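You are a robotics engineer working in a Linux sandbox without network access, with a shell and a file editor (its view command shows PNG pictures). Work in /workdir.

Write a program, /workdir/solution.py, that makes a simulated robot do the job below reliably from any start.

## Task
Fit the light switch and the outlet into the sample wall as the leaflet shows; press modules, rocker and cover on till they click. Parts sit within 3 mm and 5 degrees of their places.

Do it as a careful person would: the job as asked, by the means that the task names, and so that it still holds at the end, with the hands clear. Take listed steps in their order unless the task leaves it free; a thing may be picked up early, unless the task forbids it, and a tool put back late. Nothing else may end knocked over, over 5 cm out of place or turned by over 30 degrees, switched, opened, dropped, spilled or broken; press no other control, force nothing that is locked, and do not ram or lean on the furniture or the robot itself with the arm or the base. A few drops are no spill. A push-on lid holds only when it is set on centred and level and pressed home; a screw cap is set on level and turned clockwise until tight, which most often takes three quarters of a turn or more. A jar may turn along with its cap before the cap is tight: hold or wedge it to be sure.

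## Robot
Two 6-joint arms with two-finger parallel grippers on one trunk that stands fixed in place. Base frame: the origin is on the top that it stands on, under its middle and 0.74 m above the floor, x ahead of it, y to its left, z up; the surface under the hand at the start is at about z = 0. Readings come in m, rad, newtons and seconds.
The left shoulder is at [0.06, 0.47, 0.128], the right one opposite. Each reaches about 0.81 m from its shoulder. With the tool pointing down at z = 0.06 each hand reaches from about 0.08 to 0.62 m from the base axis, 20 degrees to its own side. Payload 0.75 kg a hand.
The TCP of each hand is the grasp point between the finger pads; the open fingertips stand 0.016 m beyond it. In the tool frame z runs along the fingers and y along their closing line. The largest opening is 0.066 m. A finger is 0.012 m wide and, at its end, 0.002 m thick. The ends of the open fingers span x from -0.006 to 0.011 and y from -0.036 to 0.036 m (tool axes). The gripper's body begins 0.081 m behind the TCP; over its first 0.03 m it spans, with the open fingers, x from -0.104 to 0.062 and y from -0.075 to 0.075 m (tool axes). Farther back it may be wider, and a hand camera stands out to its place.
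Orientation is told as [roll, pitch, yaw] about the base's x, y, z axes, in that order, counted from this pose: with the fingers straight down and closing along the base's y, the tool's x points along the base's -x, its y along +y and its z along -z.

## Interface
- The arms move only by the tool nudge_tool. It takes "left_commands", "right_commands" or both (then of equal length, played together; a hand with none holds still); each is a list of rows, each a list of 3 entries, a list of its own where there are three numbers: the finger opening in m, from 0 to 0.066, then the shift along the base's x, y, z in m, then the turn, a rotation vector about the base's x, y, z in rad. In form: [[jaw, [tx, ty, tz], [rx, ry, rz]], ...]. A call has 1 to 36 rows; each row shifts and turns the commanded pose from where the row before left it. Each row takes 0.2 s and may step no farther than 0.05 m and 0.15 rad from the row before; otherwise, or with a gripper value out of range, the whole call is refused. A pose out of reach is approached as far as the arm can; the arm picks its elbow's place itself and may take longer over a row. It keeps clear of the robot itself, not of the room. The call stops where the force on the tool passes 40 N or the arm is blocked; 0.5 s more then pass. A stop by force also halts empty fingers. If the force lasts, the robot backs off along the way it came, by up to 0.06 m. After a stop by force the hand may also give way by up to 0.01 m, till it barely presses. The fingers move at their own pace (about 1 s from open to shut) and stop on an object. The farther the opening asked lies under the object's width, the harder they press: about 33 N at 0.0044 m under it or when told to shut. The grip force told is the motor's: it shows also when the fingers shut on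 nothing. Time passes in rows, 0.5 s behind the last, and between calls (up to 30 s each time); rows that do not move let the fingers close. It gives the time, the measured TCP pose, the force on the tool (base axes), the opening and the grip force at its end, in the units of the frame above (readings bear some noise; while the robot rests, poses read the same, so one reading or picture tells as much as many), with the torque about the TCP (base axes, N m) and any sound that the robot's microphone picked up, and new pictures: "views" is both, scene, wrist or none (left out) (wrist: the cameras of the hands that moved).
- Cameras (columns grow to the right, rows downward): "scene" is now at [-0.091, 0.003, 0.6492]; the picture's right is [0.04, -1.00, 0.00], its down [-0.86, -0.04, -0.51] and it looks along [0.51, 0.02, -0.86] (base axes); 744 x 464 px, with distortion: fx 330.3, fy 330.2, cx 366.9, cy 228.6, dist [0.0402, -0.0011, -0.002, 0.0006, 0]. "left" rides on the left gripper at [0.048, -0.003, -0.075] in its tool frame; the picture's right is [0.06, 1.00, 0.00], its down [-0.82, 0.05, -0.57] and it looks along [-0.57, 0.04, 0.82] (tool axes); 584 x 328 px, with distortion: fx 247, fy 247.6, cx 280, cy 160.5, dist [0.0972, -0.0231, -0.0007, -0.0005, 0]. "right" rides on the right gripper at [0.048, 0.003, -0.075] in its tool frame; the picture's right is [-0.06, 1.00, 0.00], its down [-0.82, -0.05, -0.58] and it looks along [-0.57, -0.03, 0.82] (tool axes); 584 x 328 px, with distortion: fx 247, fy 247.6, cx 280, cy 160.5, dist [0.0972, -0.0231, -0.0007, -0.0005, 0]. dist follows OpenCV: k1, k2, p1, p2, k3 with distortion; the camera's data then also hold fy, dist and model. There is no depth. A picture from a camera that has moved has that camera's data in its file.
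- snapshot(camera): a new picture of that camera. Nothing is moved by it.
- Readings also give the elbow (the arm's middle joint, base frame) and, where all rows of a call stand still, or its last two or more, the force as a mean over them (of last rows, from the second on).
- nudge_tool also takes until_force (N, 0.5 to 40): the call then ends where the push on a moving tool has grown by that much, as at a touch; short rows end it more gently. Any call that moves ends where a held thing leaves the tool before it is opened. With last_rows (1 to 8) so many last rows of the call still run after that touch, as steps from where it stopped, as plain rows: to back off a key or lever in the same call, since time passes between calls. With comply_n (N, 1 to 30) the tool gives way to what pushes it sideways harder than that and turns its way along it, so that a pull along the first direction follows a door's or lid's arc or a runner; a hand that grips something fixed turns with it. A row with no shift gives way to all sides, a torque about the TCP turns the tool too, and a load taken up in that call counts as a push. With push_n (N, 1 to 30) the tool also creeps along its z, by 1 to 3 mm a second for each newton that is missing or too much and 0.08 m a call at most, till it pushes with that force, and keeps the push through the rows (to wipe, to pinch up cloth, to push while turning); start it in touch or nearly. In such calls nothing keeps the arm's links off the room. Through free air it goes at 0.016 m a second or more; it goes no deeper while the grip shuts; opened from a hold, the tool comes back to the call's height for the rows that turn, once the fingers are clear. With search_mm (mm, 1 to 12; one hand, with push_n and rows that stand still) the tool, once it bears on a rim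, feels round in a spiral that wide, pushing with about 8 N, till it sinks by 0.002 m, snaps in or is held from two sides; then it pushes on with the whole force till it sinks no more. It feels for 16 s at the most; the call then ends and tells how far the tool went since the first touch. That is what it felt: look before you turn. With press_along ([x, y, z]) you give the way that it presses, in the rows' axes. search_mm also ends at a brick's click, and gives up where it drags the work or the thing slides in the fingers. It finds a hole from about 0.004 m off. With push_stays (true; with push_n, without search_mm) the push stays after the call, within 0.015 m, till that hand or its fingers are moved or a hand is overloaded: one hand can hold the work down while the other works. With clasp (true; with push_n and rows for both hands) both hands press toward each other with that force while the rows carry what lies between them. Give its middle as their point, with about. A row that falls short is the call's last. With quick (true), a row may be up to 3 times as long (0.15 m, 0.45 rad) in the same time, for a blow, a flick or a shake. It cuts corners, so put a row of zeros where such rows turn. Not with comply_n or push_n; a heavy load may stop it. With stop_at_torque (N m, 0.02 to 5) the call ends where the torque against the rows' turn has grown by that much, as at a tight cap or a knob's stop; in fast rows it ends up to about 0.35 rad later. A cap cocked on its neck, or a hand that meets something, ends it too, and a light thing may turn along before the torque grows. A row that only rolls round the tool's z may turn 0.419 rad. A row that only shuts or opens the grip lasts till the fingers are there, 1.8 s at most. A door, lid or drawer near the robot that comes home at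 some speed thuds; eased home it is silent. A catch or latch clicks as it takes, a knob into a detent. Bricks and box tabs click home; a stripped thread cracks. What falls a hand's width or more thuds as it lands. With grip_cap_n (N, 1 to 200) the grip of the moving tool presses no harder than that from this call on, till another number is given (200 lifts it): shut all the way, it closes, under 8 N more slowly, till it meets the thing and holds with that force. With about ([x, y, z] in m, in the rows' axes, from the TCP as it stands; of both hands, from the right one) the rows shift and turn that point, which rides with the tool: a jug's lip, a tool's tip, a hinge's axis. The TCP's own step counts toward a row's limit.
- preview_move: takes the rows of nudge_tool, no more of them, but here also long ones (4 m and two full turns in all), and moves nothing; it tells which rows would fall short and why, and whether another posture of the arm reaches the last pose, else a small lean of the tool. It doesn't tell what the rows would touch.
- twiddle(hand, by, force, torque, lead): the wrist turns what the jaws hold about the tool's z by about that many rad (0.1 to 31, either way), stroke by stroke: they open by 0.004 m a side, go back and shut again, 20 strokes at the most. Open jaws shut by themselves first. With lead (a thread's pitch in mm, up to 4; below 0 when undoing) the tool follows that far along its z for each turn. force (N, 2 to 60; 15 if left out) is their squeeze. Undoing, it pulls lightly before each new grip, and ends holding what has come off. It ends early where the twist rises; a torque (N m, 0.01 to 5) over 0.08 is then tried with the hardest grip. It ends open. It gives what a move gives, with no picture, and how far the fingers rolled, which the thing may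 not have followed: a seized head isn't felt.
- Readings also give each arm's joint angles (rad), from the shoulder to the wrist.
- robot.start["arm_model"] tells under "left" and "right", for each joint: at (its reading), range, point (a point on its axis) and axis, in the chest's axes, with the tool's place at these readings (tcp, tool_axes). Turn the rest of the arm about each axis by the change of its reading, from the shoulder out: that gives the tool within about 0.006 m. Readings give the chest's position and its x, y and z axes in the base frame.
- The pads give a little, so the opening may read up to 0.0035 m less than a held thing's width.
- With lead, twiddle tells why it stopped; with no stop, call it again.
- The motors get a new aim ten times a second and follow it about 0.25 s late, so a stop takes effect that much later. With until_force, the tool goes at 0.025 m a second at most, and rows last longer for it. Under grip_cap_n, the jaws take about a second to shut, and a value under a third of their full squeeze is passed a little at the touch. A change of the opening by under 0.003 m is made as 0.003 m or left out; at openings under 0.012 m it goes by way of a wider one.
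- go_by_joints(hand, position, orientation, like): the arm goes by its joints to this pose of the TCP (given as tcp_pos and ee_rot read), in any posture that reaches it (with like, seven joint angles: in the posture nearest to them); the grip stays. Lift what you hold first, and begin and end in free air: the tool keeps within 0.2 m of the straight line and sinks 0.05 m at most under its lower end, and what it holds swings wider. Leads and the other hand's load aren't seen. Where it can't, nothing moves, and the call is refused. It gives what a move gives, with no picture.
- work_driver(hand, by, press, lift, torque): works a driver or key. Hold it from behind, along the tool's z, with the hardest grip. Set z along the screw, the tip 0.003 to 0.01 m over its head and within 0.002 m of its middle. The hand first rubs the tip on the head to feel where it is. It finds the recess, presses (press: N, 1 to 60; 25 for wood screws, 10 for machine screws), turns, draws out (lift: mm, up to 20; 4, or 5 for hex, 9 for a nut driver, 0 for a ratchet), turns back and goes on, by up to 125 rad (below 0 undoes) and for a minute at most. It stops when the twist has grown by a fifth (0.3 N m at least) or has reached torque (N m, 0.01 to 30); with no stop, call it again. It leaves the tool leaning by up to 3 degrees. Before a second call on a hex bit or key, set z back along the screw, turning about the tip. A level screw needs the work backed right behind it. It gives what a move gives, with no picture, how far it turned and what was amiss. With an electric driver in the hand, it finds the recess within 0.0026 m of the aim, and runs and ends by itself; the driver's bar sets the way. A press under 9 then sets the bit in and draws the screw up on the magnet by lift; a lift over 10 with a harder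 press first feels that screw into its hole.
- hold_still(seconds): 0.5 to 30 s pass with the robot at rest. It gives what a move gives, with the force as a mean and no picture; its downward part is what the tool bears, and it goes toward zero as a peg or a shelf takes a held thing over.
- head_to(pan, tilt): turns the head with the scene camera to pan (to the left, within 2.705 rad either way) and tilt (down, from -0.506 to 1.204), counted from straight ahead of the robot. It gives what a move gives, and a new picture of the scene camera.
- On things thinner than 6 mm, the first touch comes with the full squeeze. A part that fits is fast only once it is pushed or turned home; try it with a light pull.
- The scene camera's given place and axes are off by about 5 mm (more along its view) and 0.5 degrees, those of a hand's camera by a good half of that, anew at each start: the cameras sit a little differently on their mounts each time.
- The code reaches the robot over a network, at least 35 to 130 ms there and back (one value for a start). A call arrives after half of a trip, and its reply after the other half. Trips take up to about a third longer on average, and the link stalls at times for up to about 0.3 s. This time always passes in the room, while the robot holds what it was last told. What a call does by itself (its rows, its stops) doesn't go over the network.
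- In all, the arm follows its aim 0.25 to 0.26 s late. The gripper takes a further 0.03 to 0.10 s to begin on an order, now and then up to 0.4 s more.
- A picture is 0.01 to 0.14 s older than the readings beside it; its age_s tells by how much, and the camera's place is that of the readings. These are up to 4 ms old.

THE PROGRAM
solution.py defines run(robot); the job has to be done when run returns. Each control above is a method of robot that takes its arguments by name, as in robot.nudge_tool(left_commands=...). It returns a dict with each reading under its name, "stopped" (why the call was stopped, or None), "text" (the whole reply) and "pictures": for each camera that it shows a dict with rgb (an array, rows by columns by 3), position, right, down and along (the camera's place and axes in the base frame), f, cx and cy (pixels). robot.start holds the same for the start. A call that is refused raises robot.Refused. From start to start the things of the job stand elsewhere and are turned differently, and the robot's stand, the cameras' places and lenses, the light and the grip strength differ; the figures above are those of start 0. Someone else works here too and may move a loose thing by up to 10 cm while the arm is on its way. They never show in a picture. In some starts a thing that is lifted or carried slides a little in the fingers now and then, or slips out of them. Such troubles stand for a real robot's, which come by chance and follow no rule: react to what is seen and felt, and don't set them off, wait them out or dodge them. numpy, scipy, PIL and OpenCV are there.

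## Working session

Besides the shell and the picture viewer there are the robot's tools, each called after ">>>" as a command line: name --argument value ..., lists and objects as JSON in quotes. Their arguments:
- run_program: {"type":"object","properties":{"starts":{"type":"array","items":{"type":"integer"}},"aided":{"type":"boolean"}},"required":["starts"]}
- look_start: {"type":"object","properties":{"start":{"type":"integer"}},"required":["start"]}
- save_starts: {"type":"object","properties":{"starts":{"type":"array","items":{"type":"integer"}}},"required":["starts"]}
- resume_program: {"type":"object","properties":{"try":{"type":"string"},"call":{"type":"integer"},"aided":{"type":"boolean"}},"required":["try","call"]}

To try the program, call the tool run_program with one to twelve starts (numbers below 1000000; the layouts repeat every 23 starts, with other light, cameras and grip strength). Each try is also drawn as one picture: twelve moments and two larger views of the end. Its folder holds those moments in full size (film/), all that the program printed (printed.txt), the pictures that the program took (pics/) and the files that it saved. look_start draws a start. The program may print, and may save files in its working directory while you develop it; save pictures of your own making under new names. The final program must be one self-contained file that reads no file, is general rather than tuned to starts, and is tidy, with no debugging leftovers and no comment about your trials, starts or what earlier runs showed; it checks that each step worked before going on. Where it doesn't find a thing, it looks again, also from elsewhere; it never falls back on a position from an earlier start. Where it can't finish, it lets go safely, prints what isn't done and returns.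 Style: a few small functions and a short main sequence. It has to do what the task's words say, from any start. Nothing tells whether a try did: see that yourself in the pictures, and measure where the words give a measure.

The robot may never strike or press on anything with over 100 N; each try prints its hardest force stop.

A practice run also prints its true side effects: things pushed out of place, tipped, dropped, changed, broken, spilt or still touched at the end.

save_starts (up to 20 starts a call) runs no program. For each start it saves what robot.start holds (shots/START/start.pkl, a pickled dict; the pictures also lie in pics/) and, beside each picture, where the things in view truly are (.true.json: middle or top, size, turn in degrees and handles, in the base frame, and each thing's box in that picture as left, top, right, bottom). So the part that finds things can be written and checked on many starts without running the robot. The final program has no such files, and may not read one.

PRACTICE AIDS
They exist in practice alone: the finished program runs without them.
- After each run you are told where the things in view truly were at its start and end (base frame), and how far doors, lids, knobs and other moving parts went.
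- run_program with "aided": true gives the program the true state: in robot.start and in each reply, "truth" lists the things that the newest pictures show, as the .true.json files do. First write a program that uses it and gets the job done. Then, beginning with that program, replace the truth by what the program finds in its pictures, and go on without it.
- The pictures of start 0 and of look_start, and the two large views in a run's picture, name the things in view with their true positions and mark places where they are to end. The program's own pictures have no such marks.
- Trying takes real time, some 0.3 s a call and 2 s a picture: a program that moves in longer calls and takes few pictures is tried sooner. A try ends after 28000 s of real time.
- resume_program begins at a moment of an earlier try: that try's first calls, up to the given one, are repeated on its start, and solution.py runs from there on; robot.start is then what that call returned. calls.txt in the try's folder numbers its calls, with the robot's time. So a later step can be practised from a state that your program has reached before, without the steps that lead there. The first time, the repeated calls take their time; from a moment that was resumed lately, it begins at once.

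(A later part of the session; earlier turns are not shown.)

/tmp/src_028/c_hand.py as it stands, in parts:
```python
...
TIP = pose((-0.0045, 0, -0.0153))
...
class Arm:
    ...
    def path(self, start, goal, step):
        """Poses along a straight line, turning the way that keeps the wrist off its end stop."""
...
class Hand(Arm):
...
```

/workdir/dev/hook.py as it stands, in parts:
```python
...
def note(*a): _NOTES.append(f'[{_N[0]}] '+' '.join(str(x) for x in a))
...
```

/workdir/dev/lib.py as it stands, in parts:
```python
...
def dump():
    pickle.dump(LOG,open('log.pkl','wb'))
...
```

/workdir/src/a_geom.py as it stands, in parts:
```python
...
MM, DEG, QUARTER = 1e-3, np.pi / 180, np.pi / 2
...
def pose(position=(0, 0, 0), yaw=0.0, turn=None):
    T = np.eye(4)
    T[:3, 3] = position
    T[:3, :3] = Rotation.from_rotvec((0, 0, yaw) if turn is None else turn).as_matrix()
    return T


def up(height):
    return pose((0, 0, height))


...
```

```bash
cd /workdir && cat src/c_hand.py src/d_bench.py
```

```text
# ---------------------------------------------------------------- moving
# A hand's pose is that of the point between its fingertips, with z up the fingers,
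# y along their closing line and the camera on the side of -x.

TIP = pose((-0.0045, 0, -0.0153))
OPEN = 0.066
HAND_LENGTH = 0.2153                                    # from the fingertips to the wrist
LONGEST = 0.596                                         # from the shoulder to the wrist, with the elbow still bent
JOINTS = [0, 1, 3, 4, 5, 6]                             # the joints that move
SHOULDER, WRIST = 1, [3, 4, 5]                          # of these, the ones that move finely
FINE = [SHOULDER, *WRIST]
FRICTION = np.array([4.5, 7, 7.5, 1, 1, 3]) * 1e-3      # rad by which a joint trails its command
STIFFNESS = np.array([43, 265, 227, 78, 37, 10])        # N m per rad


class Arm:
    """Geometry of one arm."""

    def __init__(self, start, side):
        model, chest = start["arm_model"][side], start["chest position"]
        self.rest = np.array(model["at"])[JOINTS]
        self.pivots = np.array(model["point"])[JOINTS] + chest
        self.axes = np.array(model["axis"])[JOINTS]
        self.axes /= norm(self.axes, axis=1, keepdims=True)
        axes = Rotation.from_matrix(np.transpose(model["tool_axes"]) * (-1, 1, -1))
        self.rest_pose = pose(np.add(model["tcp"], chest), turn=axes.as_rotvec()) @ TIP
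        self.shoulder = self.pivots[1]

    def chain(self, angles):
        """The hand's pose at these joint angles, and how it changes with each."""
        T, pivots, axes = np.eye(4), [], []
        for pivot, axis, change in zip(self.pivots, self.axes, angles - self.rest):
            pivots.append(apply(T, pivot))
            axes.append(T[:3, :3] @ axis)
            T = T @ pose(pivot, turn=axis * change) @ pose(-pivot)
        T = T @ self.rest_pose
        return T, np.c_[np.cross(axes, T[:3, 3] - pivots), axes].T

    def solve(self, goal, angles):
        for _ in range(6):
            T, slopes = self.chain(angles)
            error = difference(T, goal)
            if norm(error) < 1e-5:
                break
            step = np.linalg.solve(slopes.T @ slopes + 1e-5 * np.eye(6), slopes.T @ error)
            angles = angles + step * min(1, 0.4 / norm(step))
            angles[2] = max(angles[2], 0.3)
        return angles

    def span(self, T):
        """From the shoulder to the wrist, with the hand at T."""
        return (T @ up(HAND_LENGTH))[:3, 3] - self.shoulder

    def within_reach(self, T):
        """The pose T, drawn toward the shoulder if the arm would have to straighten for it."""
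        span = self.span(T)
        share = min(np.sqrt(LONGEST ** 2 - span[2] ** 2) / norm(span[:2]), 1)
        return pose((share - 1) * span * (1, 1, 0)) @ T

    def bearing(self, position):
        return np.arctan2(position[1] - self.shoulder[1], position[0] - self.shoulder[0])

    def twist(self, T):
        return wrap(yaw_of(T) - self.bearing(T[:3, 3]))

    def path(self, start, goal, step):
        """Poses along a straight line, turning the way that keeps the wrist off its end stop."""
        ends = [np.r_[T[:3, 3], self.twist(T), turn_of(pose(yaw=-yaw_of(T)) @ T)] for T in (start, goal)]
        change = ends[1] - ends[0]
        turn = change[3] + self.bearing(goal[:3, 3]) - self.bearing(start[:3, 3])
        count = int(max(norm(change[:3]) / step, np.hypot(turn, norm(change[4:])) / 0.1)) + 1
        return [pose(p[:3], p[3] + self.bearing(p)) @ pose(turn=p[4:])
                for p in np.linspace(*ends, count + 1)[1:]]


class Hand(Arm):
    def __init__(self, robot, side):
        super().__init__(robot.start, side)
        self.robot, self.side = robot, side
        self.error = np.zeros(6)        # true pose against the read one
        self.wall_error = None          # the same when it was last over the wall
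        self.lead = np.zeros(6)         # command against the joints
        self.opening, self.view, self.mount = OPEN, None, None
        self.part, self.held = None, None       # what it holds, and where
        self.clicks = 0                         # catches heard to take, less those heard to let go
        self.read(robot.start)

    def read(self, reply):
        self.reply = reply
        turn = Rotation.from_euler("xyz", reply[f"{self.side}_ee_rot"]).as_rotvec()
        self.reading = pose(reply[f"{self.side}_tcp_pos"], turn=turn) @ TIP
        self.angles = self.solve(self.reading, np.array(reply[f"{self.side}_joint angles"])[JOINTS])
        self.width = reply[f"{self.side}_grip_width"]
        self.load = reply.get(f"{self.side}_mean force", reply[f"{self.side}_force"])[2]
        self.clicks += str(reply.get("heard")).count("snap") - str(reply.get("heard")).count("pop")
        if reply.get("heard") or reply.get("stopped"): note("  !!", self.side, reply.get("heard"), reply.get("stopped"), reply["clock"]) #D
        if self.side in reply["pictures"] and self.mount is not None:
            self.view = View(reply["pictures"][self.side], self.pose @ self.mount)
            self.mask_fingers()

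    @property
    def pose(self):
        return displaced(self.reading, self.error)

    @property
    def cargo(self):
        """Pose of the held part, or of the empty hand."""
        return self.pose @ self.held if self.part else self.pose

    def correct(self, seen, known):
        """Learn where the hand truly is from a thing that is seen off its known pose."""
        self.error = difference(self.reading, known @ inv(seen) @ self.pose)
        self.view.pose = self.pose @ self.mount

    def calibrate(self):
        """Find the camera's true place on the hand from the fingertips in its newest picture."""
        view, edges = View(self.reply["pictures"][self.side]), finger_edges(self.width)
        guess = search_edges(view, edges, self.reading, span=8, rise=10)[0]
        fit = fit_edges(view, edges, guess, (3, 3, 3, 0.3, 0.3, 0.3))
        note('calibrate', self.side, fit.share) #D
        if fit.share > 0.8:
            self.mount = inv(fit.pose) @ view.pose

    def mask_fingers(self):
        y = self.width / MM / 2
        tip = [(-5, y, 0), (5, y, 0), (-5, y + 1.6, 0), (-17, y + 26, 60), (26, y + 5, 60), (26, y + 26, 60)]
        root = [(-14, y + 14, 45), (-14, y + 70, 45), (60, y + 70, 75), (60, y + 6, 75), (21, y + 4, 45)]
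        for corners in (tip, root):
            for side in (1, -1):
                self.view.ignore(self.pose, np.array(corners) * (1, side, 1) * MM)

    def rows(self, commands):
        """Rows that go through these joint commands, split where a step is too long."""
        poses, rows = [self.chain(angles)[0] @ inv(TIP) for angles in commands], []
        for step in map(difference, poses, poses[1:]):
            count = int(max(norm(step[:3]) / 0.048, norm(step[3:]) / 0.145)) + 1
            rows += [[self.opening, (step[:3] / count).tolist(), (step[3:] / count).tolist()]] * count
        return rows

    def send(self, commands, look=False, pause=0, slack=FRICTION):
        """Take the command through these joint angles; a lead beyond `slack` counts as sag."""
        rows = self.rows([self.angles + self.lead, *commands])
        rows += [[self.opening, [0.0] * 3, [0.0] * 3]] * max(pause, look)
        aim = commands[-1] if commands else self.angles + self.lead
        for first in range(0, len(rows), 36):
            views = "wrist" if look and first + 36 >= len(rows) else "none"
            try:
                self.read(self.robot.nudge_tool(**{f"{self.side}_commands": rows[first:first + 36]}, views=views))
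            except self.robot.Refused as refusal:
                raise Trouble(f"a move was refused: {refusal}")
            if self.reply["stopped"]:
                self.lead = np.zeros(6)
                raise Stopped(self.reply["stopped"])
        self.lead = np.clip(aim - self.angles, -slack, slack)

    def plan(self, goals, step=0.03):
        """Joint commands that lead through the goals, each joint ahead by as much as it trails."""
        commands, angles, lead, here = [], self.angles, self.lead, self.reading
        for goal in goals:
            goal = displaced(goal, -self.error)
            for point in self.path(here, goal, step):
                change = self.solve(self.within_reach(point), angles) - angles
                ahead = np.where(abs(change) > 0.003, np.sign(change) * FRICTION, np.clip(lead, -FRICTION, FRICTION))
                if not commands and norm(ahead - lead) > 0.005:
                    commands.append(angles + 0.8 * ahead + 0.2 * lead)
                angles, lead = angles + change, ahead
                commands.append(angles + lead)
            here = goal
        return commands

    def move(self, *goals, look=False, step=0.03):
        self.send(self.plan(goals, step), look)

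    def look(self):
        self.send([], look=True)

    def grip(self, opening):
        self.opening = float(min(opening, OPEN))
        self.send([], pause=2)

    def miss(self, goal):
        """Shift and turn that the held part, or the empty hand, still needs to be at the goal."""
        return difference(self.cargo, goal)

    def carry(self, *goals, **options):
        self.move(*[goal @ inv(self.held) if self.part else goal for goal in goals], **options)

    def fine(self, shift, turn):
        """Changes of the shoulder and the wrist that shift the cargo and turn it about the upright."""
        slopes, change = self.chain(self.angles)[1], np.zeros(6)
        slopes[:3] += np.cross(slopes[3:].T, self.cargo[:3, 3] - self.pose[:3, 3]).T
        change[FINE] = np.linalg.solve(slopes[[0, 1, 2, 5]][:, FINE], [*shift, turn])
        return change

    def trim(self, goal, sink=0.0):
        """Take out a small error with the wrist and sink with the shoulder; the other joints move in jerks."""
        miss = self.miss(goal)
        change = self.fine((*0.7 * miss[:2], -sink), miss[5])
        lead = self.lead + change
        lead[WRIST] = np.clip(lead[WRIST], -0.02, 0.02)
        if sink:
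            way = np.sign(change[SHOULDER])
            lead[SHOULDER] = way * max(FRICTION[SHOULDER], way * self.lead[SHOULDER]) + change[SHOULDER]
        self.send([self.angles + lead], slack=np.inf)

    def bend(self, force):
        """Change of the joints' commands that makes the fingertips push with this force where they are."""
        return np.dot(force, self.chain(self.angles)[1][:3]) / STIFFNESS

    def wiggle(self, push, sink):
        """Push harder sideways by this force, and sway the wrist to all sides while the shoulder sinks."""
        phase = np.arange(12) * np.pi / 6
        sways = np.c_[np.sin(3 * phase), np.sin(2 * phase), np.sin(4 * phase)] * (2.8 * MM, 2.8 * MM, 0.7 * DEG)
        sways = [*sways, np.zeros(3)]
        self.send([self.angles + self.lead + self.bend(push) + self.fine((*sway[:2], -down), sway[2])
                   for sway, down in zip(sways, np.linspace(0, sink, len(sways)))], slack=np.inf)

    def settle(self, goal, sideways=0.7 * MM, upright=2.5 * MM):
        """Bring the held part, or the empty hand, to the goal by the readings."""
        for attempt in range(9):
            miss = self.miss(goal)
            if attempt < 6 and (abs(miss[2]) > upright or norm(miss[:2]) > 3 * MM or norm(miss[3:5]) > 1.1 * DEG):
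                self.carry(goal, step=0.008)
            elif norm(miss[:2]) > sideways or abs(miss[5]) > 0.35 * DEG:
                self.trim(goal)
            else:
                break
        note("    settle", attempt, self.miss(goal) * U) #D

    def press(self, force):
        """Bear down with this force, or until something clicks."""
        clicks = self.clicks
        for _ in range(3):
            if self.clicks > clicks or self.load > force - 2:
                break
            bend = self.bend((0, 0, self.load - force))
            self.send([self.angles + self.lead + bend * share for share in np.arange(1, 6) / 5], pause=3, slack=np.inf)
            note("    press", force, round(self.load, 1), self.reply[self.side + "_force"], self.cargo[:3, 3] * 1e3, turn_of(pose(yaw=-yaw_of(self.cargo)) @ self.cargo) / DEG, self.clicks) #D

    def ease(self):
        self.send([self.angles + self.lead * share for share in (0.6, 0.3, 0)])

# ---------------------------------------------------------------- the table

REACH = 0.588           # greatest stretch at which an arm still works well
TRAVEL = 0.12           # height of the empty fingertips on their way
CARRY = 0.085           # height of a part's foot on its way
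PANS = (0.0, 0.6, -0.6)
LOOKOUTS = ((0.32, 0.08), (0.17, 0.15), (0.3, 0.3))     # of the left hand; the right one's are opposite


def gap(points, T, half):
    """Level distance of points from a box's footprint; below 0 inside it."""
    return (abs(apply(inv(T), points)[..., :2]) - np.array(half) * MM).max(-1)


def footprint(T, back, front, side):
    """Points that fill a level rectangle, given in mm about the pose T."""
    x, y = np.meshgrid(np.linspace(-back, front, 9), np.linspace(-side, side, 17))
    return apply(T, np.c_[x.ravel(), y.ravel(), 0 * x.ravel()] * MM)


def lookouts(hand):
    return [pose((x, y * np.sign(hand.shoulder[1]), 0.2)) for x, y in LOOKOUTS]


def on_table(T):
    return T[2, 3] < 0.02


class Bench:
    """The robot's hands, and what is known of the things on the table."""

    def __init__(self, robot):
        self.robot = robot
        self.hands = [Hand(robot, side) for side in ("left", "right")]
        self.worker = None      # the hand that was last at work on the wall
        self.wall = None        # pose of the wall's top
        self.loose = {}         # where the loose parts were last seen
        self.misses = {part: [] for part in PARTS}      # where they were looked for in vain
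        self.handled = set()
        self.fitted = []        # parts in their seats
        self.silent = []        # of these, the ones that would not click
        self.clutter = None     # where the table is neither bare nor taken by a known thing

    @property
    def clicks_due(self):
        expected = sum(bool(part.press_at) and part not in self.silent for part in self.fitted)
        return expected > sum(hand.clicks for hand in self.hands)

    def is_missing(self, part):
        return part not in self.fitted and part not in self.loose

    def seat(self, part):
        return self.wall @ pose(np.array(part.seat) * MM)

    def obstacles(self, part):
        """All known things but this part, with their poses."""
        things = [(WALL, self.wall), *self.loose.items(), *[(other, self.seat(other)) for other in self.fitted]]
        return [(thing, T) for thing, T in things if thing is not part]

    def park(self, hand):
        rest = pose((0.3, 0.85 * hand.shoulder[1], 0.24))
        if norm(hand.miss(rest)[:3]) > 0.04:
            hand.move(levelled(hand.pose, max(hand.pose[2, 3], TRAVEL)), rest)

    def other(self, hand):
        return self.hands[1 - self.hands.index(hand)]

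    def make_way(self, hand):
        self.park(self.other(hand))

    def survey(self, pan=0.0):
        """Look at the whole table with the arms out of the way."""
        for hand in self.hands:
            self.park(hand)
        view = View(self.robot.head_to(pan=pan, tilt=1.1)["pictures"]["scene"])
        if self.wall is None:
            score, guess = spot(view, WALL, WALL_HEIGHT)
            if score < 0.3:
                return
            self.wall = levelled(track(view, WALL, guess, (8, 8, 1, 0.3, 0.3, 3)).pose, WALL_HEIGHT)
        self.loose = {}
        self.spot_parts(view)
        wood = colour_maps(view, view.pixels(up(0), TABLE))["wood"]
        self.clutter = (wood < 0.5) & (gap(TABLE, self.wall, WALL.half) > 0.05)
        for part, T in self.loose.items():
            self.clutter &= gap(TABLE, T, part.half) > 0.035

    def spot_parts(self, view):
        """Note the missing parts that this picture shows on the table, but not where one was missed twice."""
        free = (gap(TABLE, self.wall, WALL.half) > 0.015) & (norm(TABLE, axis=-1) > 0.075)
        for hand in self.hands:
            free &= norm((TABLE - hand.shoulder)[..., :2], axis=-1) > 0.11
        for part in PARTS:
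            if self.is_missing(part):
                misses = sum(gap(TABLE, T, (20, 20)) < 0 for T in self.misses[part])
                score, T = spot(view, part, allowed=free & (misses < 2))
                note("spot", part.name, round(float(score), 2), T is not None and T[:2, 3] * 1e3) #D
                if score > 0.4:
                    self.loose[part] = T

    def clutter_at(self, points):
        cells = np.clip((points - TABLE[0, 0])[:, :2] / CELL, 0, np.array(TABLE.shape[1::-1]) - 1).astype(int)
        return self.clutter[cells[:, 1], cells[:, 0]].mean()

    def clearance(self, T, opening, part):
        """Level gap between the fingers at pose T and the things beside a part."""
        gaps = []
        for thing, place in self.obstacles(part):
            depth = (place[2, 3] - T[2, 3]) / MM + thing.top
            if depth > -2:
                fingers = footprint(T, 5 + 0.2 * depth, 5 + 0.35 * depth, opening / MM / 2 + 2 + 0.45 * depth)
                gaps.append(gap(fingers, place, thing.half).min())
        return min(gaps, default=1.0)

    def outward(self, T):
        """Level direction that leads from T straight away from the wall."""
        local = (inv(self.wall) @ T)[:2, 3]
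        axis = np.argmax(abs(local) - np.array(WALL.half) * MM)
        return self.wall[:3, axis] * np.sign(local[axis])

    def way_out(self, part, T):
        """Shift that draws a part from under the wall's overhang, if it lies there."""
        outline = footprint(T, part.half[0], part.half[0], part.half[1])
        distance = 0.0
        while on_table(T) and gap(outline + distance * self.outward(T), self.wall, WALL.half).min() < 0.008:
            distance += 0.004
        return distance * self.outward(T)

    def grasp(self, hand, part, T):
        """The hand's best pose on a part that lies at T, its opening, and how far the part has to be dragged first."""
        options = []
        drags, leans = ((0, 0.02, 0.03, 0.04), (0,)) if on_table(T) else ((0,), (0, 10, -10, 20, -20))
        for quarter, drag, lean in product(range(4), drags, leans):
            width = part.grip_widths[quarter % 2] * MM
            grasp = pose((0, 0, part.grip_z * MM), quarter * QUARTER) @ pose(turn=(0, lean * DEG, 0))
            opening = min(width + 0.014, OPEN)
            there = pose(drag * self.outward(T)) @ T @ grasp
            twist = abs(hand.twist(there))
            if width and twist < 160 * DEG:
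                tight = max(0.012 - self.clearance(there, opening, part), 0)
                too_far = max(norm(hand.span(up(0.025) @ there)) - REACH, 0)
                cost = (200 * tight + 1000 * too_far + 10 * self.clutter_at(footprint(there, 85, 115, 85)) + 0.2 * twist
                        + 0.25 * (quarter % 2) + 1.8 * (drag > 0) + 20 * drag + abs(lean))
                options.append((cost, grasp, opening, drag))
        return min(options, key=lambda option: option[0])[1:]

    def stretch(self, hand, part, T):
        """How far the arm must stretch to carry a part over the place T."""
        return norm(hand.span(up(CARRY - T[2, 3]) @ T @ up(part.grip_z * MM)))

    def nearest_hand(self, part, *places):
        return min(self.hands, key=lambda hand: max(self.stretch(hand, part, T) for T in places))

    def relay_place(self, part):
        """A bare place on the table that both hands reach."""
        def cost(T):
            area = footprint(T, part.half[0] + 15, part.half[0] + 15, part.half[1] + 15)
            room = min(gap(area, place, thing.half).min() for thing, place in self.obstacles(part))
            stretch = max(self.stretch(hand, part, T) for hand in self.hands)
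            body = footprint(T, 110, 110, 110)
            return (100 * max(0.02 - room, 0) + 200 * max(stretch - REACH + 0.01, 0) + stretch
                    + 10 * self.clutter_at(area) + 5 * self.clutter_at(body))

        return min((pose((x, y, 0), yaw_of(self.wall)) for x in np.arange(0.12, 0.36, 0.01)
                    for y in np.arange(-0.12, 0.121, 0.01)), key=cost)
```

```bash
cd /workdir && cat src/e_steps.py
```

```text
# ---------------------------------------------------------------- looking

def key_share(fit, part):
    return fit.share_of(slice(-sum(map(len, part.key)), None), 8)


def merit(fit, part):
    return fit.share + key_share(fit, part)


def see_wall(bench, hand, span=6, cover=None):
    """Learn from the newest picture where the hand truly is over the wall."""
    cover = (hand.part, hand.cargo) if hand.part else cover
    doubt = (8, 8, 6, 2.5, 2.5, 4) if span > 6 else (2, 2, 2, 0.7, 0.7, 1)
    wall = wall_with([part for part in bench.fitted if not cover or part is not cover[0]])
    fit = track(hand.view, wall, bench.wall, doubt, span, cover=cover)
    note("  wall", round(fit.share, 2), fit.seen.sum(), difference(bench.wall, fit.pose) * U, fit.spread * U) #D
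    if fit.share < 0.5 and fit.share_of(slice(len(WALL.rim[0])), 130) < 0.7:
        raise Trouble("the wall is not seen from the hand")
    hand.correct(fit.pose, bench.wall)
    hand.wall_error = hand.error


def see_loose(bench, hand, part, span, turns=(0,)):
    """Where the part lies in the hand's newest picture, turned by one of the turns."""
    guess = bench.loose.pop(part)
    low = on_table(guess)
    options = (dict(doubt=(6, 6, 5, 1.5, 1.5, 5), cover=(WALL, bench.wall)) if low else
               dict(doubt=(6, 6, 6, 7, 7, 6), rise=span // 3, turn=span // 2, on_wood=False))
    fits = [track(hand.view, part, guess @ pose(yaw=turn), span=span, **options) for turn in turns]
    fit = max(fits, key=lambda f: merit(f, part))
    note("  see", part.name, [(round(float(f.share), 2), round(float(key_share(f, part)), 2)) for f in fits], difference(guess, fit.pose) * U) #D
    clear = all(key_share(fit, part) - key_share(f, part) > 0.3 for f in fits if f is not fit)
    if fit.share < (0.65 if low else 0.55) or not clear:
        bench.misses[part].append(guess)
        raise Trouble(f"the {part.name} is not where it was seen")
    bench.loose[part] = fit.pose
    if low and tilt_of(fit.pose) < 7 * DEG:
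        bench.loose[part] = levelled(fit.pose, 0)
        hand.correct(fit.pose, bench.loose[part])
    return bench.loose[part]


def see_held(hand, on_wood=False):
    """Where the part sits in the fingers in the newest picture; it may have slid."""
    fits = []
    for lean in (0, 8, -8):
        guess = hand.pose @ pose(turn=(0, lean * DEG, 0)) @ hand.held
        fits.append(track(hand.view, hand.part, guess, (1.5, 1.5, 2, 2, 2, 1.5), 4, 8, 2, on_wood=on_wood))
        if fits[-1].share > 0.7:
            break
    fit = max(fits, key=lambda f: f.share)
    note("  held", round(fit.share, 2), difference(hand.held, inv(hand.pose) @ fit.pose) * U, (inv(hand.pose) @ fit.pose)[:3, 3] * 1e3) #D
    if fit.share < 0.5:
        raise Trouble(f"the {hand.part.name} is not seen in the fingers")
    hand.held = inv(hand.pose) @ fit.pose


def overlook(bench, hand):
    """Look at the whole wall with the empty hand."""
    side = np.sign(hand.shoulder[1])
    bench.make_way(hand)
    hand.opening = OPEN
    if hand.wall_error is not None:
        hand.error = hand.wall_error
    hand.move(levelled(hand.pose, max(hand.pose[2, 3], TRAVEL)),
              bench.wall @ pose((-0.1 * side, 0, 0.075), np.pi * (side < 0)), look=True)
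    see_wall(bench, hand, span=26)


def search_wall(bench, hand, part):
    """Look for a part that may have fallen onto the wall, or into its seat."""
    overlook(bench, hand)
    fits = [track(hand.view, part, T @ pose(yaw=turn), (5, 5, 6, 7, 7, 6), on_wood=False)
            for T in hunt(hand.view, part, bench.wall) for turn in part.turns]
    fit = max(fits, key=lambda f: merit(f, part))
    off = inv(bench.seat(part)) @ fit.pose
    note("  hunt", part.name, round(fit.share, 2), round(key_share(fit, part), 2), off[:3, 3] * 1e3, round(yaw_of(off) / DEG), round(tilt_of(off) / DEG)) #D
    if min(fit.share, key_share(fit, part)) < 0.6:
        return
    if norm(off[:3, 3]) < 6 * MM and abs(wrap(yaw_of(off), np.pi)) < 5 * DEG:
        bench.fitted.append(part)
        bench.worker = hand
    else:
        bench.loose[part] = fit.pose


def seek(bench, part):
    """Look for a part: on the wall if it was dropped, then with the head turned several ways, then from above."""
    for hand in bench.hands:
        if bench.is_missing(part) and part in bench.handled:
            search_wall(bench, hand, part)
    for pan in PANS:
        if bench.is_missing(part):
            bench.survey(pan)
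    for hand in bench.hands:
        for lookout in lookouts(hand):
            if bench.is_missing(part):
                bench.make_way(hand)
                hand.move(lookout, look=True)
                bench.spot_parts(hand.view)
    if bench.is_missing(part):
        bench.misses[part].clear()
        raise Trouble(f"the {part.name} is not in sight")


def prepare(bench):
    """Find the wall, and let each hand learn where its camera sits and the way to the wall."""
    for hand in bench.hands:
        for lookout in [None, *lookouts(hand)[::-1]]:
            if hand.mount is None:
                if lookout is not None:
                    hand.move(lookout, look=True)
                hand.calibrate()
        if hand.mount is None:
            raise Trouble(f"the {hand.side} camera does not show the fingertips")
    bench.wall = None
    for pan in PANS:
        if bench.wall is None:
            bench.survey(pan)
    if bench.wall is None:
        raise Trouble("the wall is not in sight")
    for hand in bench.hands:
        overlook(bench, hand)


# ---------------------------------------------------------------- picking

def inspect(bench, hand, part):
    """Take a close look at a loose part, from another height after each miss."""
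    T = bench.loose[part]
    grasp = bench.grasp(hand, part, T)[0]
    distance = (0.07, 0.09, 0.055)[len(bench.misses[part]) % 3]
    above = levelled(T @ grasp @ pose((-0.01, 0, 0)), T[2, 3] + part.top * MM + distance)
    hand.opening = OPEN
    if not on_table(T):
        hand.error = hand.wall_error
    hand.move(levelled(hand.pose, max(hand.pose[2, 3], TRAVEL)), levelled(above, max(above[2, 3], TRAVEL)), above,
              look=True)
    return see_loose(bench, hand, part, 26, part.turns)


def drag_clear(bench, hand, part):
    """Put the closed fingertips on a part that has no room for them round it, and drag it away from the wall."""
    T = bench.loose[part]
    grasp, _, drag = bench.grasp(hand, part, T)
    outward = bench.outward(T)
    touch = pose(0.012 * outward) @ levelled(T @ grasp, part.top * MM)
    hand.opening = 0.002
    hand.move(levelled(touch, hand.pose[2, 3]), up(0.012) @ touch, step=0.015)
    lower(hand, touch, 3 - part.top, firmness=4)
    hand.move(pose(drag * outward - (0, 0, 0.005)) @ hand.pose, step=0.005)
    note("  dragged", drag, hand.miss(touch) * U, hand.reply[hand.side + "_force"]) #D
    let_go(hand, 0)
    bench.loose[part] = pose(drag * outward) @ T


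def pick(bench, hand, part):
    bench.make_way(hand)
    T = inspect(bench, hand, part)
    for _ in range(2):
        if bench.grasp(hand, part, T)[2]:
            drag_clear(bench, hand, part)
            T = inspect(bench, hand, part)
    grasp, hand.opening, _ = bench.grasp(hand, part, T)
    over = pose((0, 0, (part.top - part.grip_z + 9) * MM))
    hand.move(levelled(T @ grasp @ over, hand.pose[2, 3]), T @ grasp @ over, look=True)
    T = see_loose(bench, hand, part, 10)
    hand.settle(T @ grasp @ over, 1 * MM, 4 * MM)
    hand.move(T @ grasp @ up(0.002), step=0.005, look=True)
    T = see_loose(bench, hand, part, 4)
    hand.settle(T @ grasp, 1.5 * MM, 1.2 * MM)
    hand.grip(0)
    width = part.grip_widths[round(yaw_of(grasp) / QUARTER) % 2] * MM
    note("  width", hand.width, width, hand.miss(T @ grasp) * U) #D
    if abs(hand.width + 0.001 - width) > 0.003:
        raise Trouble(f"the fingers missed the {part.name}")
    hand.part, hand.held = part, pose((inv(hand.pose) @ T)[:3, 3] * (1, 0, 1), turn=-turn_of(grasp))
    del bench.loose[part]
    bench.handled.add(part)
    way_out = bench.way_out(part, T)
    note("  way out", way_out * 1e3) #D
    drawn = [pose(way_out + (0, 0, 0.002)) @ hand.pose] if way_out.any() else []
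    hand.move(*drawn, pose(way_out + (0, 0, 0.02)) @ hand.pose, step=0.01, look=True)
    see_held(hand, on_wood=on_table(T))


def let_go(hand, room=11):
    """Take the load off, open the fingers by `room` mm and draw them straight up."""
    hand.ease()
    hand.part = None
    hand.grip(hand.width + room * MM)
    hand.move(up(0.038) @ hand.pose, step=0.008)


def nearest_turn(hand, T):
    """Of a place and the same turned by half, the one that is easier for the wrist."""
    return min((T, T @ pose(yaw=np.pi)), key=lambda S: abs(hand.twist(S @ inv(hand.held))))


def put_down(bench, hand):
    """Set the held part on the table where both hands reach it."""
    part = hand.part
    place = nearest_turn(hand, bench.relay_place(part))
    hand.carry(levelled(hand.cargo, CARRY), up(CARRY) @ place, up(0.022) @ place)
    lower(hand, place, -15, firmness=5, step=4 * MM)
    let_go(hand)
    bench.loose[part] = place


def fetch(bench, part):
    """Get the part into a hand that reaches its seat, by way of the other hand if need be."""
    places = bench.loose[part], bench.seat(part)
    hand = bench.nearest_hand(part, *places)
    note("fetch", part.name, hand.side, np.array([bench.stretch(hand, part, T) for T in places]), hand.reply["clock"]) #D
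    if max(bench.stretch(hand, part, T) for T in places) > REACH:
        giver, hand = (bench.nearest_hand(part, T) for T in places)
        if giver is not hand or not on_table(places[0]):
            pick(bench, giver, part)
            put_down(bench, giver)
    pick(bench, hand, part)
    return hand


# ---------------------------------------------------------------- fitting

def height(hand, seat):
    return -hand.miss(seat)[2] / MM


def line_up(bench, hand, goal):
    """Bring the held part to the goal over the wall, going by the pictures."""
    for _ in range(4):
        hand.settle(goal, 1.2 * MM)
        hand.look()
        see_held(hand)
        see_wall(bench, hand)
        note("    off", hand.miss(goal) * U) #D
        if norm(hand.miss(goal)[:2]) < 2 * MM and abs(height(hand, goal)) < 3.5:
            break
    hand.settle(goal, 0.6 * MM, 4 * MM)


def lower(hand, goal, floor, firmness=8, step=2 * MM):
    """Sink in small steps, keeping to the goal's axis, until `floor` mm over it or until held up."""
    stalls = 0
    while height(hand, goal) > floor and stalls < (2 if hand.load > firmness else 7):
        before = height(hand, goal)
        hand.trim(goal, sink=step)
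        stalls = stalls + 1 if before - height(hand, goal) < 0.5 else 0
        note("    lower", hand.miss(goal) * U, hand.reply[hand.side + "_force"], round(hand.lead[1] * 1e3)) #D


def leaning(hand, seat):
    """Pose in which the held part is lowered to its seat, and the way that it is then pushed.

    It starts short of the seat and is pushed away from the shoulder, where a loaded arm drifts anyway.
    """
    part = hand.part
    way = np.sign((seat[:3, 3] - hand.shoulder) @ seat[:3, :3]) * (1, 1, 0)
    slope = way[:2] * part.lean * DEG
    return seat @ pose(-1.4 * MM * way * bool(part.push), turn=(slope[1], -slope[0], 0)), seat[:3, :3] @ way / norm(way)


def work_in(hand, seat):
    """Dip the part's low corner into the opening, then push and wiggle until the rest follows."""
    part, (leant, way) = hand.part, leaning(hand, seat)
    inside = part.entry - part.depth
    lower(hand, leant, part.entry + 1.3 if part.push else inside, firmness=3)
    if height(hand, seat) > inside:
        hand.trim(seat)
    for turn in range(8):
        if height(hand, seat) <= inside or hand.load > 10 or norm(hand.miss(seat)[:2]) > 4 * MM:
            break
        hand.wiggle(way * part.push * (turn < 4), sink=1.5 * MM)
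        note("    wiggle", (inv(seat) @ hand.cargo)[:3, 3] * 1e3, turn_of(inv(seat) @ hand.cargo) / DEG, way @ seat[:3, :3], hand.reply[hand.side + "_force"], round(hand.lead[1] * 1e3)) #D
    return height(hand, seat) < part.entry - part.depth / 2


def insert(bench, hand):
    """Set the held part into its opening; where it catches on the rim, lift it and try again."""
    part = hand.part
    seat = nearest_turn(hand, bench.seat(part))
    start = up(part.hover * MM) @ leaning(hand, seat)[0]
    hand.carry(levelled(hand.cargo, max(hand.cargo[2, 3], CARRY)))
    hand.error = hand.wall_error
    hand.carry(levelled(seat, CARRY), look=True)
    see_held(hand)
    see_wall(bench, hand, span=12)
    for _ in range(5):
        hand.carry(start, step=0.006)
        line_up(bench, hand, start)
        if work_in(hand, seat):
            return seat
        note("CAUGHT", part.name, hand.miss(seat) * U) #D
        hand.ease()
        hand.move(up(0.008) @ hand.pose, step=0.004)
    raise Trouble(f"the {part.name} does not go into its opening")


def press_home(bench, hand, seat):
    """Go down until held up, then press ever harder while a click is due."""
    lower(hand, seat, -3)
    with suppress(Stopped):
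        for force in range(10, 36, 5):
            if bench.clicks_due:
                hand.press(force)


def place(bench, part):
    """Bring the part to its seat; a module is pressed home while it is still held."""
    hand = bench.worker = fetch(bench, part)
    seat = insert(bench, hand)
    if part in (SWITCH, OUTLET):
        hand.carry(up(0.004) @ seat, step=0.005)
    bench.fitted.append(part)
    if part in (SWITCH, OUTLET):
        press_home(bench, hand, seat)
    let_go(hand, part.room)


def look_at_seat(bench, part, distance):
    """Bring an empty hand over a fitted part, see where it truly is, and give that hand."""
    seat, hand = bench.seat(part), bench.worker
    if bench.stretch(hand, part, seat) > REACH and hand is not bench.nearest_hand(part, seat):
        hand = bench.worker = bench.other(hand)
        overlook(bench, hand)
    above = pose((*seat[:2, 3], WALL_HEIGHT + distance), yaw_of(hand.pose))
    hand.opening = OPEN
    hand.move(levelled(hand.pose, above[2, 3]), above, look=True)
    see_wall(bench, hand, span=8, cover=(part, seat))
    return hand


def check_seat(bench, part):
    """Make sure that the part lies in its seat; if not, it counts as loose again."""
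    seat = bench.seat(part)
    for distance in (0.05, 0.07):
        view = look_at_seat(bench, part, distance).view
        fit = track(view, replace(part, foot=()), seat, (3, 3, 4, 3, 3, 3), span=6, rise=8, on_wood=False)
        off = difference(seat, fit.pose)
        note("  check", part.name, round(fit.share, 2), off * U, fit.spread * U) #D
        if fit.share > 0.55 and norm(off[:2]) < 2.5 * MM and off[2] < part.entry * MM / 2 and norm(off[3:]) < 2.8 * DEG:
            return
    bench.fitted.remove(part)
    if fit.share > 0.55:
        bench.loose[part] = fit.pose
    raise Trouble(f"the {part.name} is not in its seat")


def press_on(bench, part):
    """Press on a fitted part with the fingertips."""
    hand = look_at_seat(bench, part, 0.04)
    top = pose(bench.seat(part)[:3, 3], yaw_of(hand.pose)) @ up(part.press_at[1] * MM)
    hand.opening = part.press_at[0] * MM
    hand.settle(up((part.top - part.press_at[1] + 9) * MM) @ top, 1 * MM, 2.5 * MM)
    press_home(bench, hand, top)
    hand.ease()
    hand.move(levelled(hand.pose, WALL_HEIGHT + 0.045), step=0.01)


def fit_part(bench, part):
    """Fit a part and press it till it clicks, and with it any that has come loose again."""
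    seek(bench, part)
    if part not in bench.fitted:
        place(bench, part)
    if part is FRAME or bench.clicks_due:
        check_seat(bench, part)
    uppermost = {other.seat[0]: other for other in bench.fitted if other.press_at}.values()
    for other in 2 * sorted(uppermost, key=lambda other: other is not part):
        if bench.clicks_due:
            press_on(bench, other)
    if bench.clicks_due:
        bench.silent.append(part)
    note("FITTED", part.name, bench.clicks_due, [hand.clicks for hand in bench.hands]) #D


# ---------------------------------------------------------------- the job

def free_hands(bench):
    """Put down what is still held, and raise the open hands."""
    for hand in bench.hands:
        if hand.part:
            hand.grip(0)
        if hand.part and hand.part not in bench.fitted and hand.width > 0.008:
            put_down(bench, hand)
        elif hand.part or hand.pose[2, 3] < CARRY:
            if hand.part: note("DROPPED", hand.part.name, hand.cargo[:3, 3] * 1e3) #D
            let_go(hand, hand.part.room if hand.part else 4)
            hand.move(levelled(hand.pose, max(hand.pose[2, 3], TRAVEL)))


def persist(bench, step, *arguments):
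    """Do a step, beginning afresh with free hands after each trouble; tell whether it worked."""
    for _ in range(8):
        try:
            free_hands(bench)
            step(bench, *arguments)
            return True
        except Trouble as trouble:
            print(f"Trouble: {trouble}")
    return False


def withdraw(bench):
    for hand in bench.hands:
        bench.park(hand)


def run(robot):
    bench = Bench(robot)
    done = []
    if persist(bench, prepare):
        done = list(takewhile(lambda part: persist(bench, fit_part, part), PARTS))
    persist(bench, withdraw)
    undone = [part.name for part in PARTS if part not in done or part in bench.silent]
    print("Not fitted or not clicked home: " + ", ".join(undone) if undone else "All parts are fitted and home.")
```

```bash
cd /workdir && cat dev/exp9.py dev/exp10.py dev/build.sh dev/t11.py dev/sum.sh; ls; ls tries 2>/dev/null | tail -5
```

```text
def run(robot):
    hand=Hand(robot,'right')
    first=True
    for bearing in (0.55,1.4):
      for r in (0.13,0.15,0.17,0.19,0.21,0.23):
        out=[]
        for tw in (0,45,90,135,160,-45,-90,-135):
            goal=pose((hand.shoulder[0]+r*np.cos(bearing),hand.shoulder[1]+r*np.sin(bearing),0.003),bearing+tw*DEG)
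            P=[hand.reading,*hand.path(hand.reading,up(0.1)@goal,0.1)[2::3],up(0.1)@goal,goal]
            P=[p@inv(TIP) for p in P]
            rows=[[0.066,d[:3].tolist(),d[3:].tolist()] for d in map(difference,P,P[1:])]
            rep=robot.preview_move(right_commands=rows)
            if first and r==0.15: print({k:v for k,v in rep.items() if k!='pictures'}); first=False
            import re
            t=rep['text']; m=re.findall(r'by ([\d.]+) m',t)
            out.append(m[-1] if m else 'ok' if len(t)<200 else '?')
        print(bearing,r,out)
    print(t)
_SAMPLES=[]; _rng=np.random.default_rng()
_TN={'double frame':FRAME,'switch module':SWITCH,'outlet module':OUTLET,'switch rocker':ROCKER,'outlet cover':COVER}
def fit_part(bench,part):
    todo=bench.__dict__.setdefault('todo',{p:3 for p in PARTS})
    while todo[part]>0:
        if bench.is_missing(part): bench.survey()
        if bench.is_missing(part): return
        todo[part]-=1
        hand=fetch(bench,part)
        goal=levelled(nearest_turn(hand,bench.seat(part)),CARRY)
        hand.carry(levelled(hand.cargo,CARRY)); hand.error=hand.wall_error
        cmds=hand.plan([goal@inv(hand.held)])
        rows=hand.rows([hand.angles+hand.lead,*cmds]); p=hand.cargo[:3,3].copy()
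        want=_rng.uniform(0,0.07 if part is FRAME else 0.04); op=0.0
        out=[]
        for r in rows:
            p=p+r[1]
            if not op and gap(p,bench.wall,WALL.half)<want+0.012: op=min(hand.width+0.012,OPEN); at=gap(p,bench.wall,WALL.half)
            out.append([op,r[1],r[2]])
        hand.read(bench.robot.nudge_tool(**{hand.side+'_commands':out[:36]},views='none')); hand.lead=np.zeros(6)
        hand.part=None; hand.opening=OPEN
        hand.move(levelled(hand.pose,TRAVEL+0.02))
        for h in bench.hands: bench.park(h)
        r=bench.robot.head_to(pan=0,tilt=1.1)
        t=[t for t in r['truth'] if _TN.get(t['name']) is part]; t=t and t[0]
        g=t and gap(np.array(t['centre']),bench.wall,WALL.half)
        note('SAMPLE',part.name,round(at*1e3),t and (round(g*1e3),t['centre'],t['yaw'],t['tilt']))
        if t and t['tilt']<4 and t['centre'][2]<0.025: continue
        if t and g<-0.005 and t['tilt']<30:
            search_wall(bench,hand,part)
            if part in bench.loose: pick(bench,hand,part); put_down(bench,hand); continue
        s=dict(part=part.name,wall=bench.wall,scene=r['pictures']['scene'],truth=t,views=[]); _SAMPLES.append(s)
        if t:
            c=np.array(t['centre']); h=bench.nearest_hand(part,pose(c)); h.error=h.wall_error
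            o=bench.outward(pose(c)); y0=np.arctan2(-o[1],-o[0])
            for y in (y0,y0+1.3,y0-1.3):
                T=pose((*c[:2],0.14),y)@pose((-0.03,0,0))
                if abs(h.twist(T))<160*DEG:
                    h.move(T,look=True); s['views'].append((h.view.picture,h.view.pose.copy(),h.view.blind))
        _pk.dump(_SAMPLES,open('samples.pkl','wb'))
        return
def run(robot):
    bench=Bench(robot); prepare(bench)
    for part in (COVER,ROCKER,OUTLET,SWITCH,FRAME):
        for k in range(3):
            try: free_hands(bench); fit_part(bench,part); break
            except Trouble as e: note('Trouble',e)
#!/bin/bash
# build.sh [experiment]  -> solution.py with dev logging ; build.sh final -> clean
cd /workdir
if [ "$1" = final ]; then cat src/[a-z]_*.py | grep -v '#D$' > solution.py; else cat src/[a-z]_*.py $1 dev/hook.py > solution.py; fi
python3 -m py_compile solution.py
from common import *
import time
from multiprocessing import Pool
def one(a):
    r,name,t,k,(p,cam,blind)=a; part=NAMES[name]
    v=View(p,cam); v.blind=blind; t0=time.time(); res=[]
    for face in part.faces:
        fits=[track(v,face,T@pose(yaw=q),(5,5,6,7,7,6),on_wood=False) for T in hunt(v,face) for q in face.turns]
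        res.append((face,max(fits,key=lambda f:merit(f,face))))
    face,f=max(res,key=lambda x:merit(x[1],x[0]))
    tilt=tilt_of(f.pose)/DEG; tilt=tilt if face is part else 180-tilt
    err=norm((f.pose@up(part.top*MM/2))[:3,3]-t['centre'])*1e3
    ok=min(f.share,key_share(f,face))>=0.6; right=err<22 and abs(tilt-t['tilt'])<9
    return (('ok' if right else 'FALSE') if ok else 'miss'),f"{r} {name[:6]} {t['tilt']} v{k} {time.time()-t0:.1f}s {[(round(float(g.share),2),round(float(key_share(g,fc)),2)) for fc,g in res]} err {err:.0f} tilt {tilt:.0f}",draw(v,p,[(face.edges(),f.pose,f.seen,f.found)],1)
jobs=[]
for r in sys.argv[1:]:
  for d in sorted(glob.glob(f'/workdir/runs/{r}*/samples.pkl')):
    for s in pickle.load(open(d,'rb')):
        if s['truth'] and os.environ.get('P','') in s['part']: jobs+=[(d.split('/')[-2],s['part'],s['truth'],k,v) for k,v in enumerate(s['views'])]
cv2.setNumThreads(1)
R=Pool(2).map(one,jobs[::int(os.environ.get('K',1))])
for st,txt,im in R:
    if st!='ok' or os.environ.get('ALL'): print(st,txt)
print({k:sum(r[0]==k for r in R) for k in ('ok','miss','FALSE')})
bad=[r[2] for r in R if r[0]!='ok']
if bad: cv2.imwrite('a.png',grid(bad[:12],3))
#!/bin/bash
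# sum.sh RUN -> short account of each try
for d in /workdir/runs/$1_*; do echo "== $(basename $d) $(grep -c '^' $d/calls.txt) calls $(tail -1 $d/calls.txt | cut -d' ' -f2)s $(tail -1 $d/notes.txt | cut -d' ' -f2-)"; grep -h "Trouble\|CAUGHT\|DROPPED\|!! .* None [a-z]\|pop\|thud\|Not fitted\|Error" $d/notes.txt $( [ -s $d/notes.txt ] || echo $d/printed.txt) | cut -c1-${W:-130}; done
__pycache__
dev
pics
runs
shots
solution.py
src
start0
```

```bash
cd /workdir && cat dev/common.py dev/ed.py dev/show.py dev/t3.py; ls dev; cat src/z* 2>/dev/null | head -60; ls src
```

```text
import sys,pickle,glob,types,os,json
import numpy as np, cv2
_src=''.join(open(f).read() for f in sorted(glob.glob('/workdir/src/[a-z]_*.py')))
exec(compile(_src,'sol','exec'))
np.set_printoptions(linewidth=200,suppress=True,precision=2)
U=np.repeat([1/MM,1/DEG],3)
NAMES={t.name:t for t in (WALL,*PARTS)}
def load(run):
    d=glob.glob(f'/workdir/runs/{run}*')[0]
    return pickle.load(open(d+'/log.pkl','rb'))
def view_of(e,V):
    v=View(V[e['n']],e['cam'].copy()); v.blind=np.unpackbits(e['blind'])[:v.blind.size].reshape(v.blind.shape); return v
def draw(v,pic,fits,sc=2,blind=True):
    im=cv2.resize(pic['rgb'].astype(np.uint8)[...,::-1],None,fx=sc,fy=sc,interpolation=cv2.INTER_CUBIC)
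    if blind:
        c,_=cv2.findContours(cv2.resize(v.blind,None,fx=sc,fy=sc,interpolation=cv2.INTER_NEAREST),cv2.RETR_LIST,cv2.CHAIN_APPROX_SIMPLE); cv2.drawContours(im,c,-1,(255,128,0),1)
    for edges,T,seen,found in fits:
        uv=(v.pixels(T,edges[:,:3])+.5)*sc-.5
        for i,u in enumerate(uv):
            if i<len(seen) and seen[i]: cv2.circle(im,tuple(np.round(u*4).astype(int)),4,(0,255,0) if found[i] else (0,0,255),-1,cv2.LINE_AA,2)
    return im
def grid(ims,cols):
    H=max(i.shape[0] for i in ims);W=max(i.shape[1] for i in ims)
    ims=[np.pad(i,((0,H-i.shape[0]),(0,W-i.shape[1]),(0,0))) for i in ims]
    while len(ims)%cols: ims.append(ims[0]*0)
    return np.vstack([np.hstack(ims[j:j+cols]) for j in range(0,len(ims),cols)])
def rectify(v,T,z,half=45,res=0.1):
    g=np.arange(-half,half,res)*MM; X,Y=np.meshgrid(g,-g)
    return v.colours(v.pixels(T,np.stack([X,Y,X*0+z*MM],-1))).clip(0,255).astype(np.uint8)[...,::-1]
def bundle(model,d,views,Ts,blocks=(),rounds=3):
    from scipy.optimize import least_squares
    keys=list(d)
    for it in range(rounds):
        E=model(d); fits=[fit_edges(v,E,T,(10,10,10,5,5,5),blocks) for v,T in zip(views,Ts)]; Ts=[f.pose for f in fits]; M=[]
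        for v,f in zip(views,fits):
            q,n,ok=match_edges(v,f.pose,E[f.seen],4 if it==0 else 2.5); M.append((np.flatnonzero(f.seen)[ok],q[ok],n[ok]))
        mv=lambda T,x:T@pose(x[:3]*1e-3,turn=x[3:6]*1e-2)
        def res(x):
            E=model(dict(zip(keys,x)))
            return np.concatenate([((v.pixels(mv(T,x[len(keys)+6*k:]),E[i,:3])-q)*n).sum(1) for k,(v,T,(i,q,n)) in enumerate(zip(views,Ts,M))]+[(x[:len(keys)]-list(d.values()))*0.05])
        s=least_squares(res,np.r_[list(d.values()),np.zeros(6*len(views))],loss='cauchy',f_scale=0.3); d=dict(zip(keys,s.x))
        Ts=[mv(T,s.x[len(keys)+6*k:]) for k,T in enumerate(Ts)]
    print({k:round(float(v),2) for k,v in d.items()},np.median(abs(s.fun)),[round(f.share,2) for f in fits])
    return d,Ts,fits
def rect_n(half,z,contrast,shows=0,at=(0,0),corner=3.,n=12):
    (w,h),(x,y),c=half,at,corner
    return np.vstack([line((x+x0,y+y0,z),(x+x1,y+y1,z),contrast,shows,np.hypot(x1-x0,y1-y0)/(n+.01)) for x0,y0,x1,y1 in [(c-w,-h,w-c,-h),(w,c-h,w,h-c),(w-c,h,c-w,h),(-w,h-c,-w,c-h)]])
def sub(p,old,new):
    p='/workdir/src/'+{'a':'a_geom','b':'b_vision','c':'c_hand','d':'d_bench','e':'e_steps'}[p]+'.py'
    s=open(p).read(); assert s.count(old)==1,(s.count(old),p,old); open(p,'w').write(s.replace(old,new))
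def between(p,a,b,new):
    p='/workdir/src/'+{'a':'a_geom','b':'b_vision','c':'c_hand','d':'d_bench','e':'e_steps'}[p]+'.py'
    s=open(p).read(); i=s.index(a); j=s.index(b,i) if b else len(s); open(p,'w').write(s[:i]+new+s[j:])
# show.py run [view numbers | a:b] -> dev/a.png
from common import *
L,V=load(sys.argv[1]); ns=sorted({e['n'] for e in L})
if len(sys.argv)==2:
    for n in ns: print(n,[(e['thing'][:6],round(float(e['found'].sum()/max(e['seen'].sum(),30)),2)) for e in L if e['n']==n])
    sys.exit()
sel=[]
for a in sys.argv[2:]:
    if ':' in a: lo,hi=map(int,a.split(':')); sel+=[n for n in ns if lo<=n<=hi]
    else: sel.append(int(a))
ims=[]
for n in sel:
    es=[e for e in L if e['n']==n]; last={}
    for e in es:
        if e['thing'] not in last or e['found'].sum()>=last[e['thing']]['found'].sum()*0.9: last[e['thing']]=e
    v=view_of(es[-1],V); fits=[(e['edges'],v.pose@inv(e['cam'])@e['pose'],e['seen'],e['found']) for e in last.values()]
    sc=float(os.environ.get('SC',1.5))
    im=draw(v,V[n],[] if os.environ.get('RAW') else fits,sc,blind=not os.environ.get('RAW')); cv2.putText(im,str(n),(4,16),0,.6,(0,255,255),1); ims.append(im)
cv2.imwrite('dev/a.png',grid(ims,int(os.environ.get('COLS',2))))
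# finger clearance and way out for the true part places of all layouts
from common import *
names={'double frame':FRAME,'switch module':SWITCH,'outlet module':OUTLET,'switch rocker':ROCKER,'outlet cover':COVER}
for n in range(23):
    start=pickle.load(open(f'/workdir/shots/{n}/start.pkl','rb'))
    rb=types.SimpleNamespace(start=start); b=Bench(rb)
    v=View(start['pictures']['scene']); sc,g=spot(v,WALL,WALL_HEIGHT); b.wall=levelled(track(v,WALL,g,(8,8,1,.3,.3,3)).pose,WALL_HEIGHT)
    b.clutter=(TABLE[...,0]>b.wall[0,3]+0.182)&(abs(TABLE[...,1]+.05)<.21)
    for f in glob.glob(f'/workdir/shots/{n}/pics/*.true.json'):
        for t in json.load(open(f))['things']:
            if t['name'] in names: b.loose[names[t['name']]]=pose((*t['centre'][:2],0),t['yaw']*DEG)
    out=[]
    for p in PARTS:
        if p not in b.loose: out.append(p.name[:2]+' ??'); continue
        T=b.loose[p]; h=b.nearest_hand(p,T,b.seat(p)); rel=max(b.stretch(h,p,S) for S in (T,b.seat(p)))>REACH
        if rel: h=b.nearest_hand(p,T)
        g,o,dr=b.grasp(h,p,T)
        out.append(f"{p.name[:2]} {h.side[0]}{'R' if rel else ' '} s{b.stretch(h,p,T):.2f} c{min(b.clearance(T@g,o,p)*1e3,99):3.0f} w{norm(b.way_out(p,T))*1e3:2.0f} d{dr*1e3:.0f} y{yaw_of(T@g)/DEG:.0f}")
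        del b.loose[p]
    print(n,' | '.join(out))
__pycache__
a.png
an1.py
an2.py
b.png
build.sh
c_cover.png
c_frame.png
c_rocker.png
c_switch.png
c_wall.png
cal.py
cal2.py
calf.py
col.py
common.py
crop.py
ed.py
exp1.py
exp10.py
exp2.py
exp3.py
exp4.py
exp5.py
exp6.py
exp7.py
exp8.py
exp9.py
hook.py
kin.py
lib.py
m0.png
m1.png
m2.png
m3.png
mont.py
mt.py
show.py
showlog.py
sum.sh
t1.py
t10.py
t11.py
t12.py
t13.py
t14.py
t15.py
t2.py
t3.py
t4.py
t5.py
t9.py
t_spot.py
text.png
vis0.py
vis1.py
walls.pkl
a_geom.py
b_vision.py
c_hand.py
d_bench.py
e_steps.py
```

```bash
cd /workdir && cat dev/hook.py && cat > dev/exp11.py <<'EOF'
def run(robot):
    hand=Hand(robot,'right'); res=[]
    def ok(goal):
        P=[hand.reading,*hand.path(hand.reading,up(0.15)@goal,0.1)[2::3],up(0.15)@goal,goal]
        P=[p@inv(TIP) for p in P]
        rows=[[0.066,d[:3].tolist(),d[3:].tolist()] for d in map(difference,P,P[1:])]
        try: return 'every row is in reach' in robot.preview_move(right_commands=rows)['text']
        except robot.Refused as e: note(e); return False
    for bearing,z,lean in ((0.55,0.003,0),(1.4,0.003,0),(-0.4,0.003,0),(0.55,0.028,0),(0.55,0.09,0),(0.55,0.003,20),(0.55,0.003,-20)):
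        out=[]
        for tw in (0,15,30,45,60,90,120,150,-30,-60,-90,-120):
            lo,hi=0.07,0.27
            for _ in range(5):
                r=(lo+hi)/2
                goal=pose((hand.shoulder[0]+r*np.cos(bearing),hand.shoulder[1]+r*np.sin(bearing),z),bearing+tw*DEG)@pose(turn=(0,lean*DEG,0))
                if ok(goal): hi=r
                else: lo=r
            out.append(round(hi*1e3)); res.append((bearing,z,lean,tw,hi))
        note(bearing,z,lean,out)
    _pk.dump(res,open('guard.pkl','wb'))
EOF
dev/build.sh dev/exp11.py
```

```text
# ---- development logging
import pickle as _pk, time as _t
np.set_printoptions(linewidth=200,suppress=True,precision=2)
U=np.repeat([1/MM,1/DEG],3)
_LOG=[]; _VIEWS={}; _track=track; _vinit=View.__init__; _N=[0]; _NOTES=[]; _print=print
def note(*a): _NOTES.append(f'[{_N[0]}] '+' '.join(str(x) for x in a))
def print(*a): note(*a); _print(*a)
def _init(self,picture,camera=None):
    _vinit(self,picture,camera); self.picture=picture; _N[0]+=1; self.n=_N[0]
View.__init__=_init
def track(view,thing,guess,doubt=(4,4,4,2,2,3),span=0,rise=0,turn=6,cover=None,on_wood=True):
    f=_track(view,thing,guess,doubt,span,rise,turn,cover,on_wood)
    _VIEWS[view.n]=view.picture
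    _LOG.append(dict(n=view.n,cam=view.pose.copy(),blind=np.packbits(view.blind),thing=thing.name,edges=thing.edges(on_wood),blocks=thing.blocks,guess=guess,pose=f.pose,seen=f.seen,found=f.found,spread=f.spread,doubt=doubt,span=span,on_wood=on_wood,cover=cover and (cover[0].name,cover[1])))
    return f
_run=run
def run(robot):
    _NOTES.clear(); _LOG.clear(); _VIEWS.clear(); _N[0]=0; t=_t.time(); c=_t.process_time()
    try: _run(robot)
    finally:
        note('real',round(_t.time()-t),'cpu',round(_t.process_time()-c))
        _pk.dump((_LOG,_VIEWS),open('log.pkl','wb')); open('notes.txt','w').write('\n'.join(_NOTES)+'\n')
```

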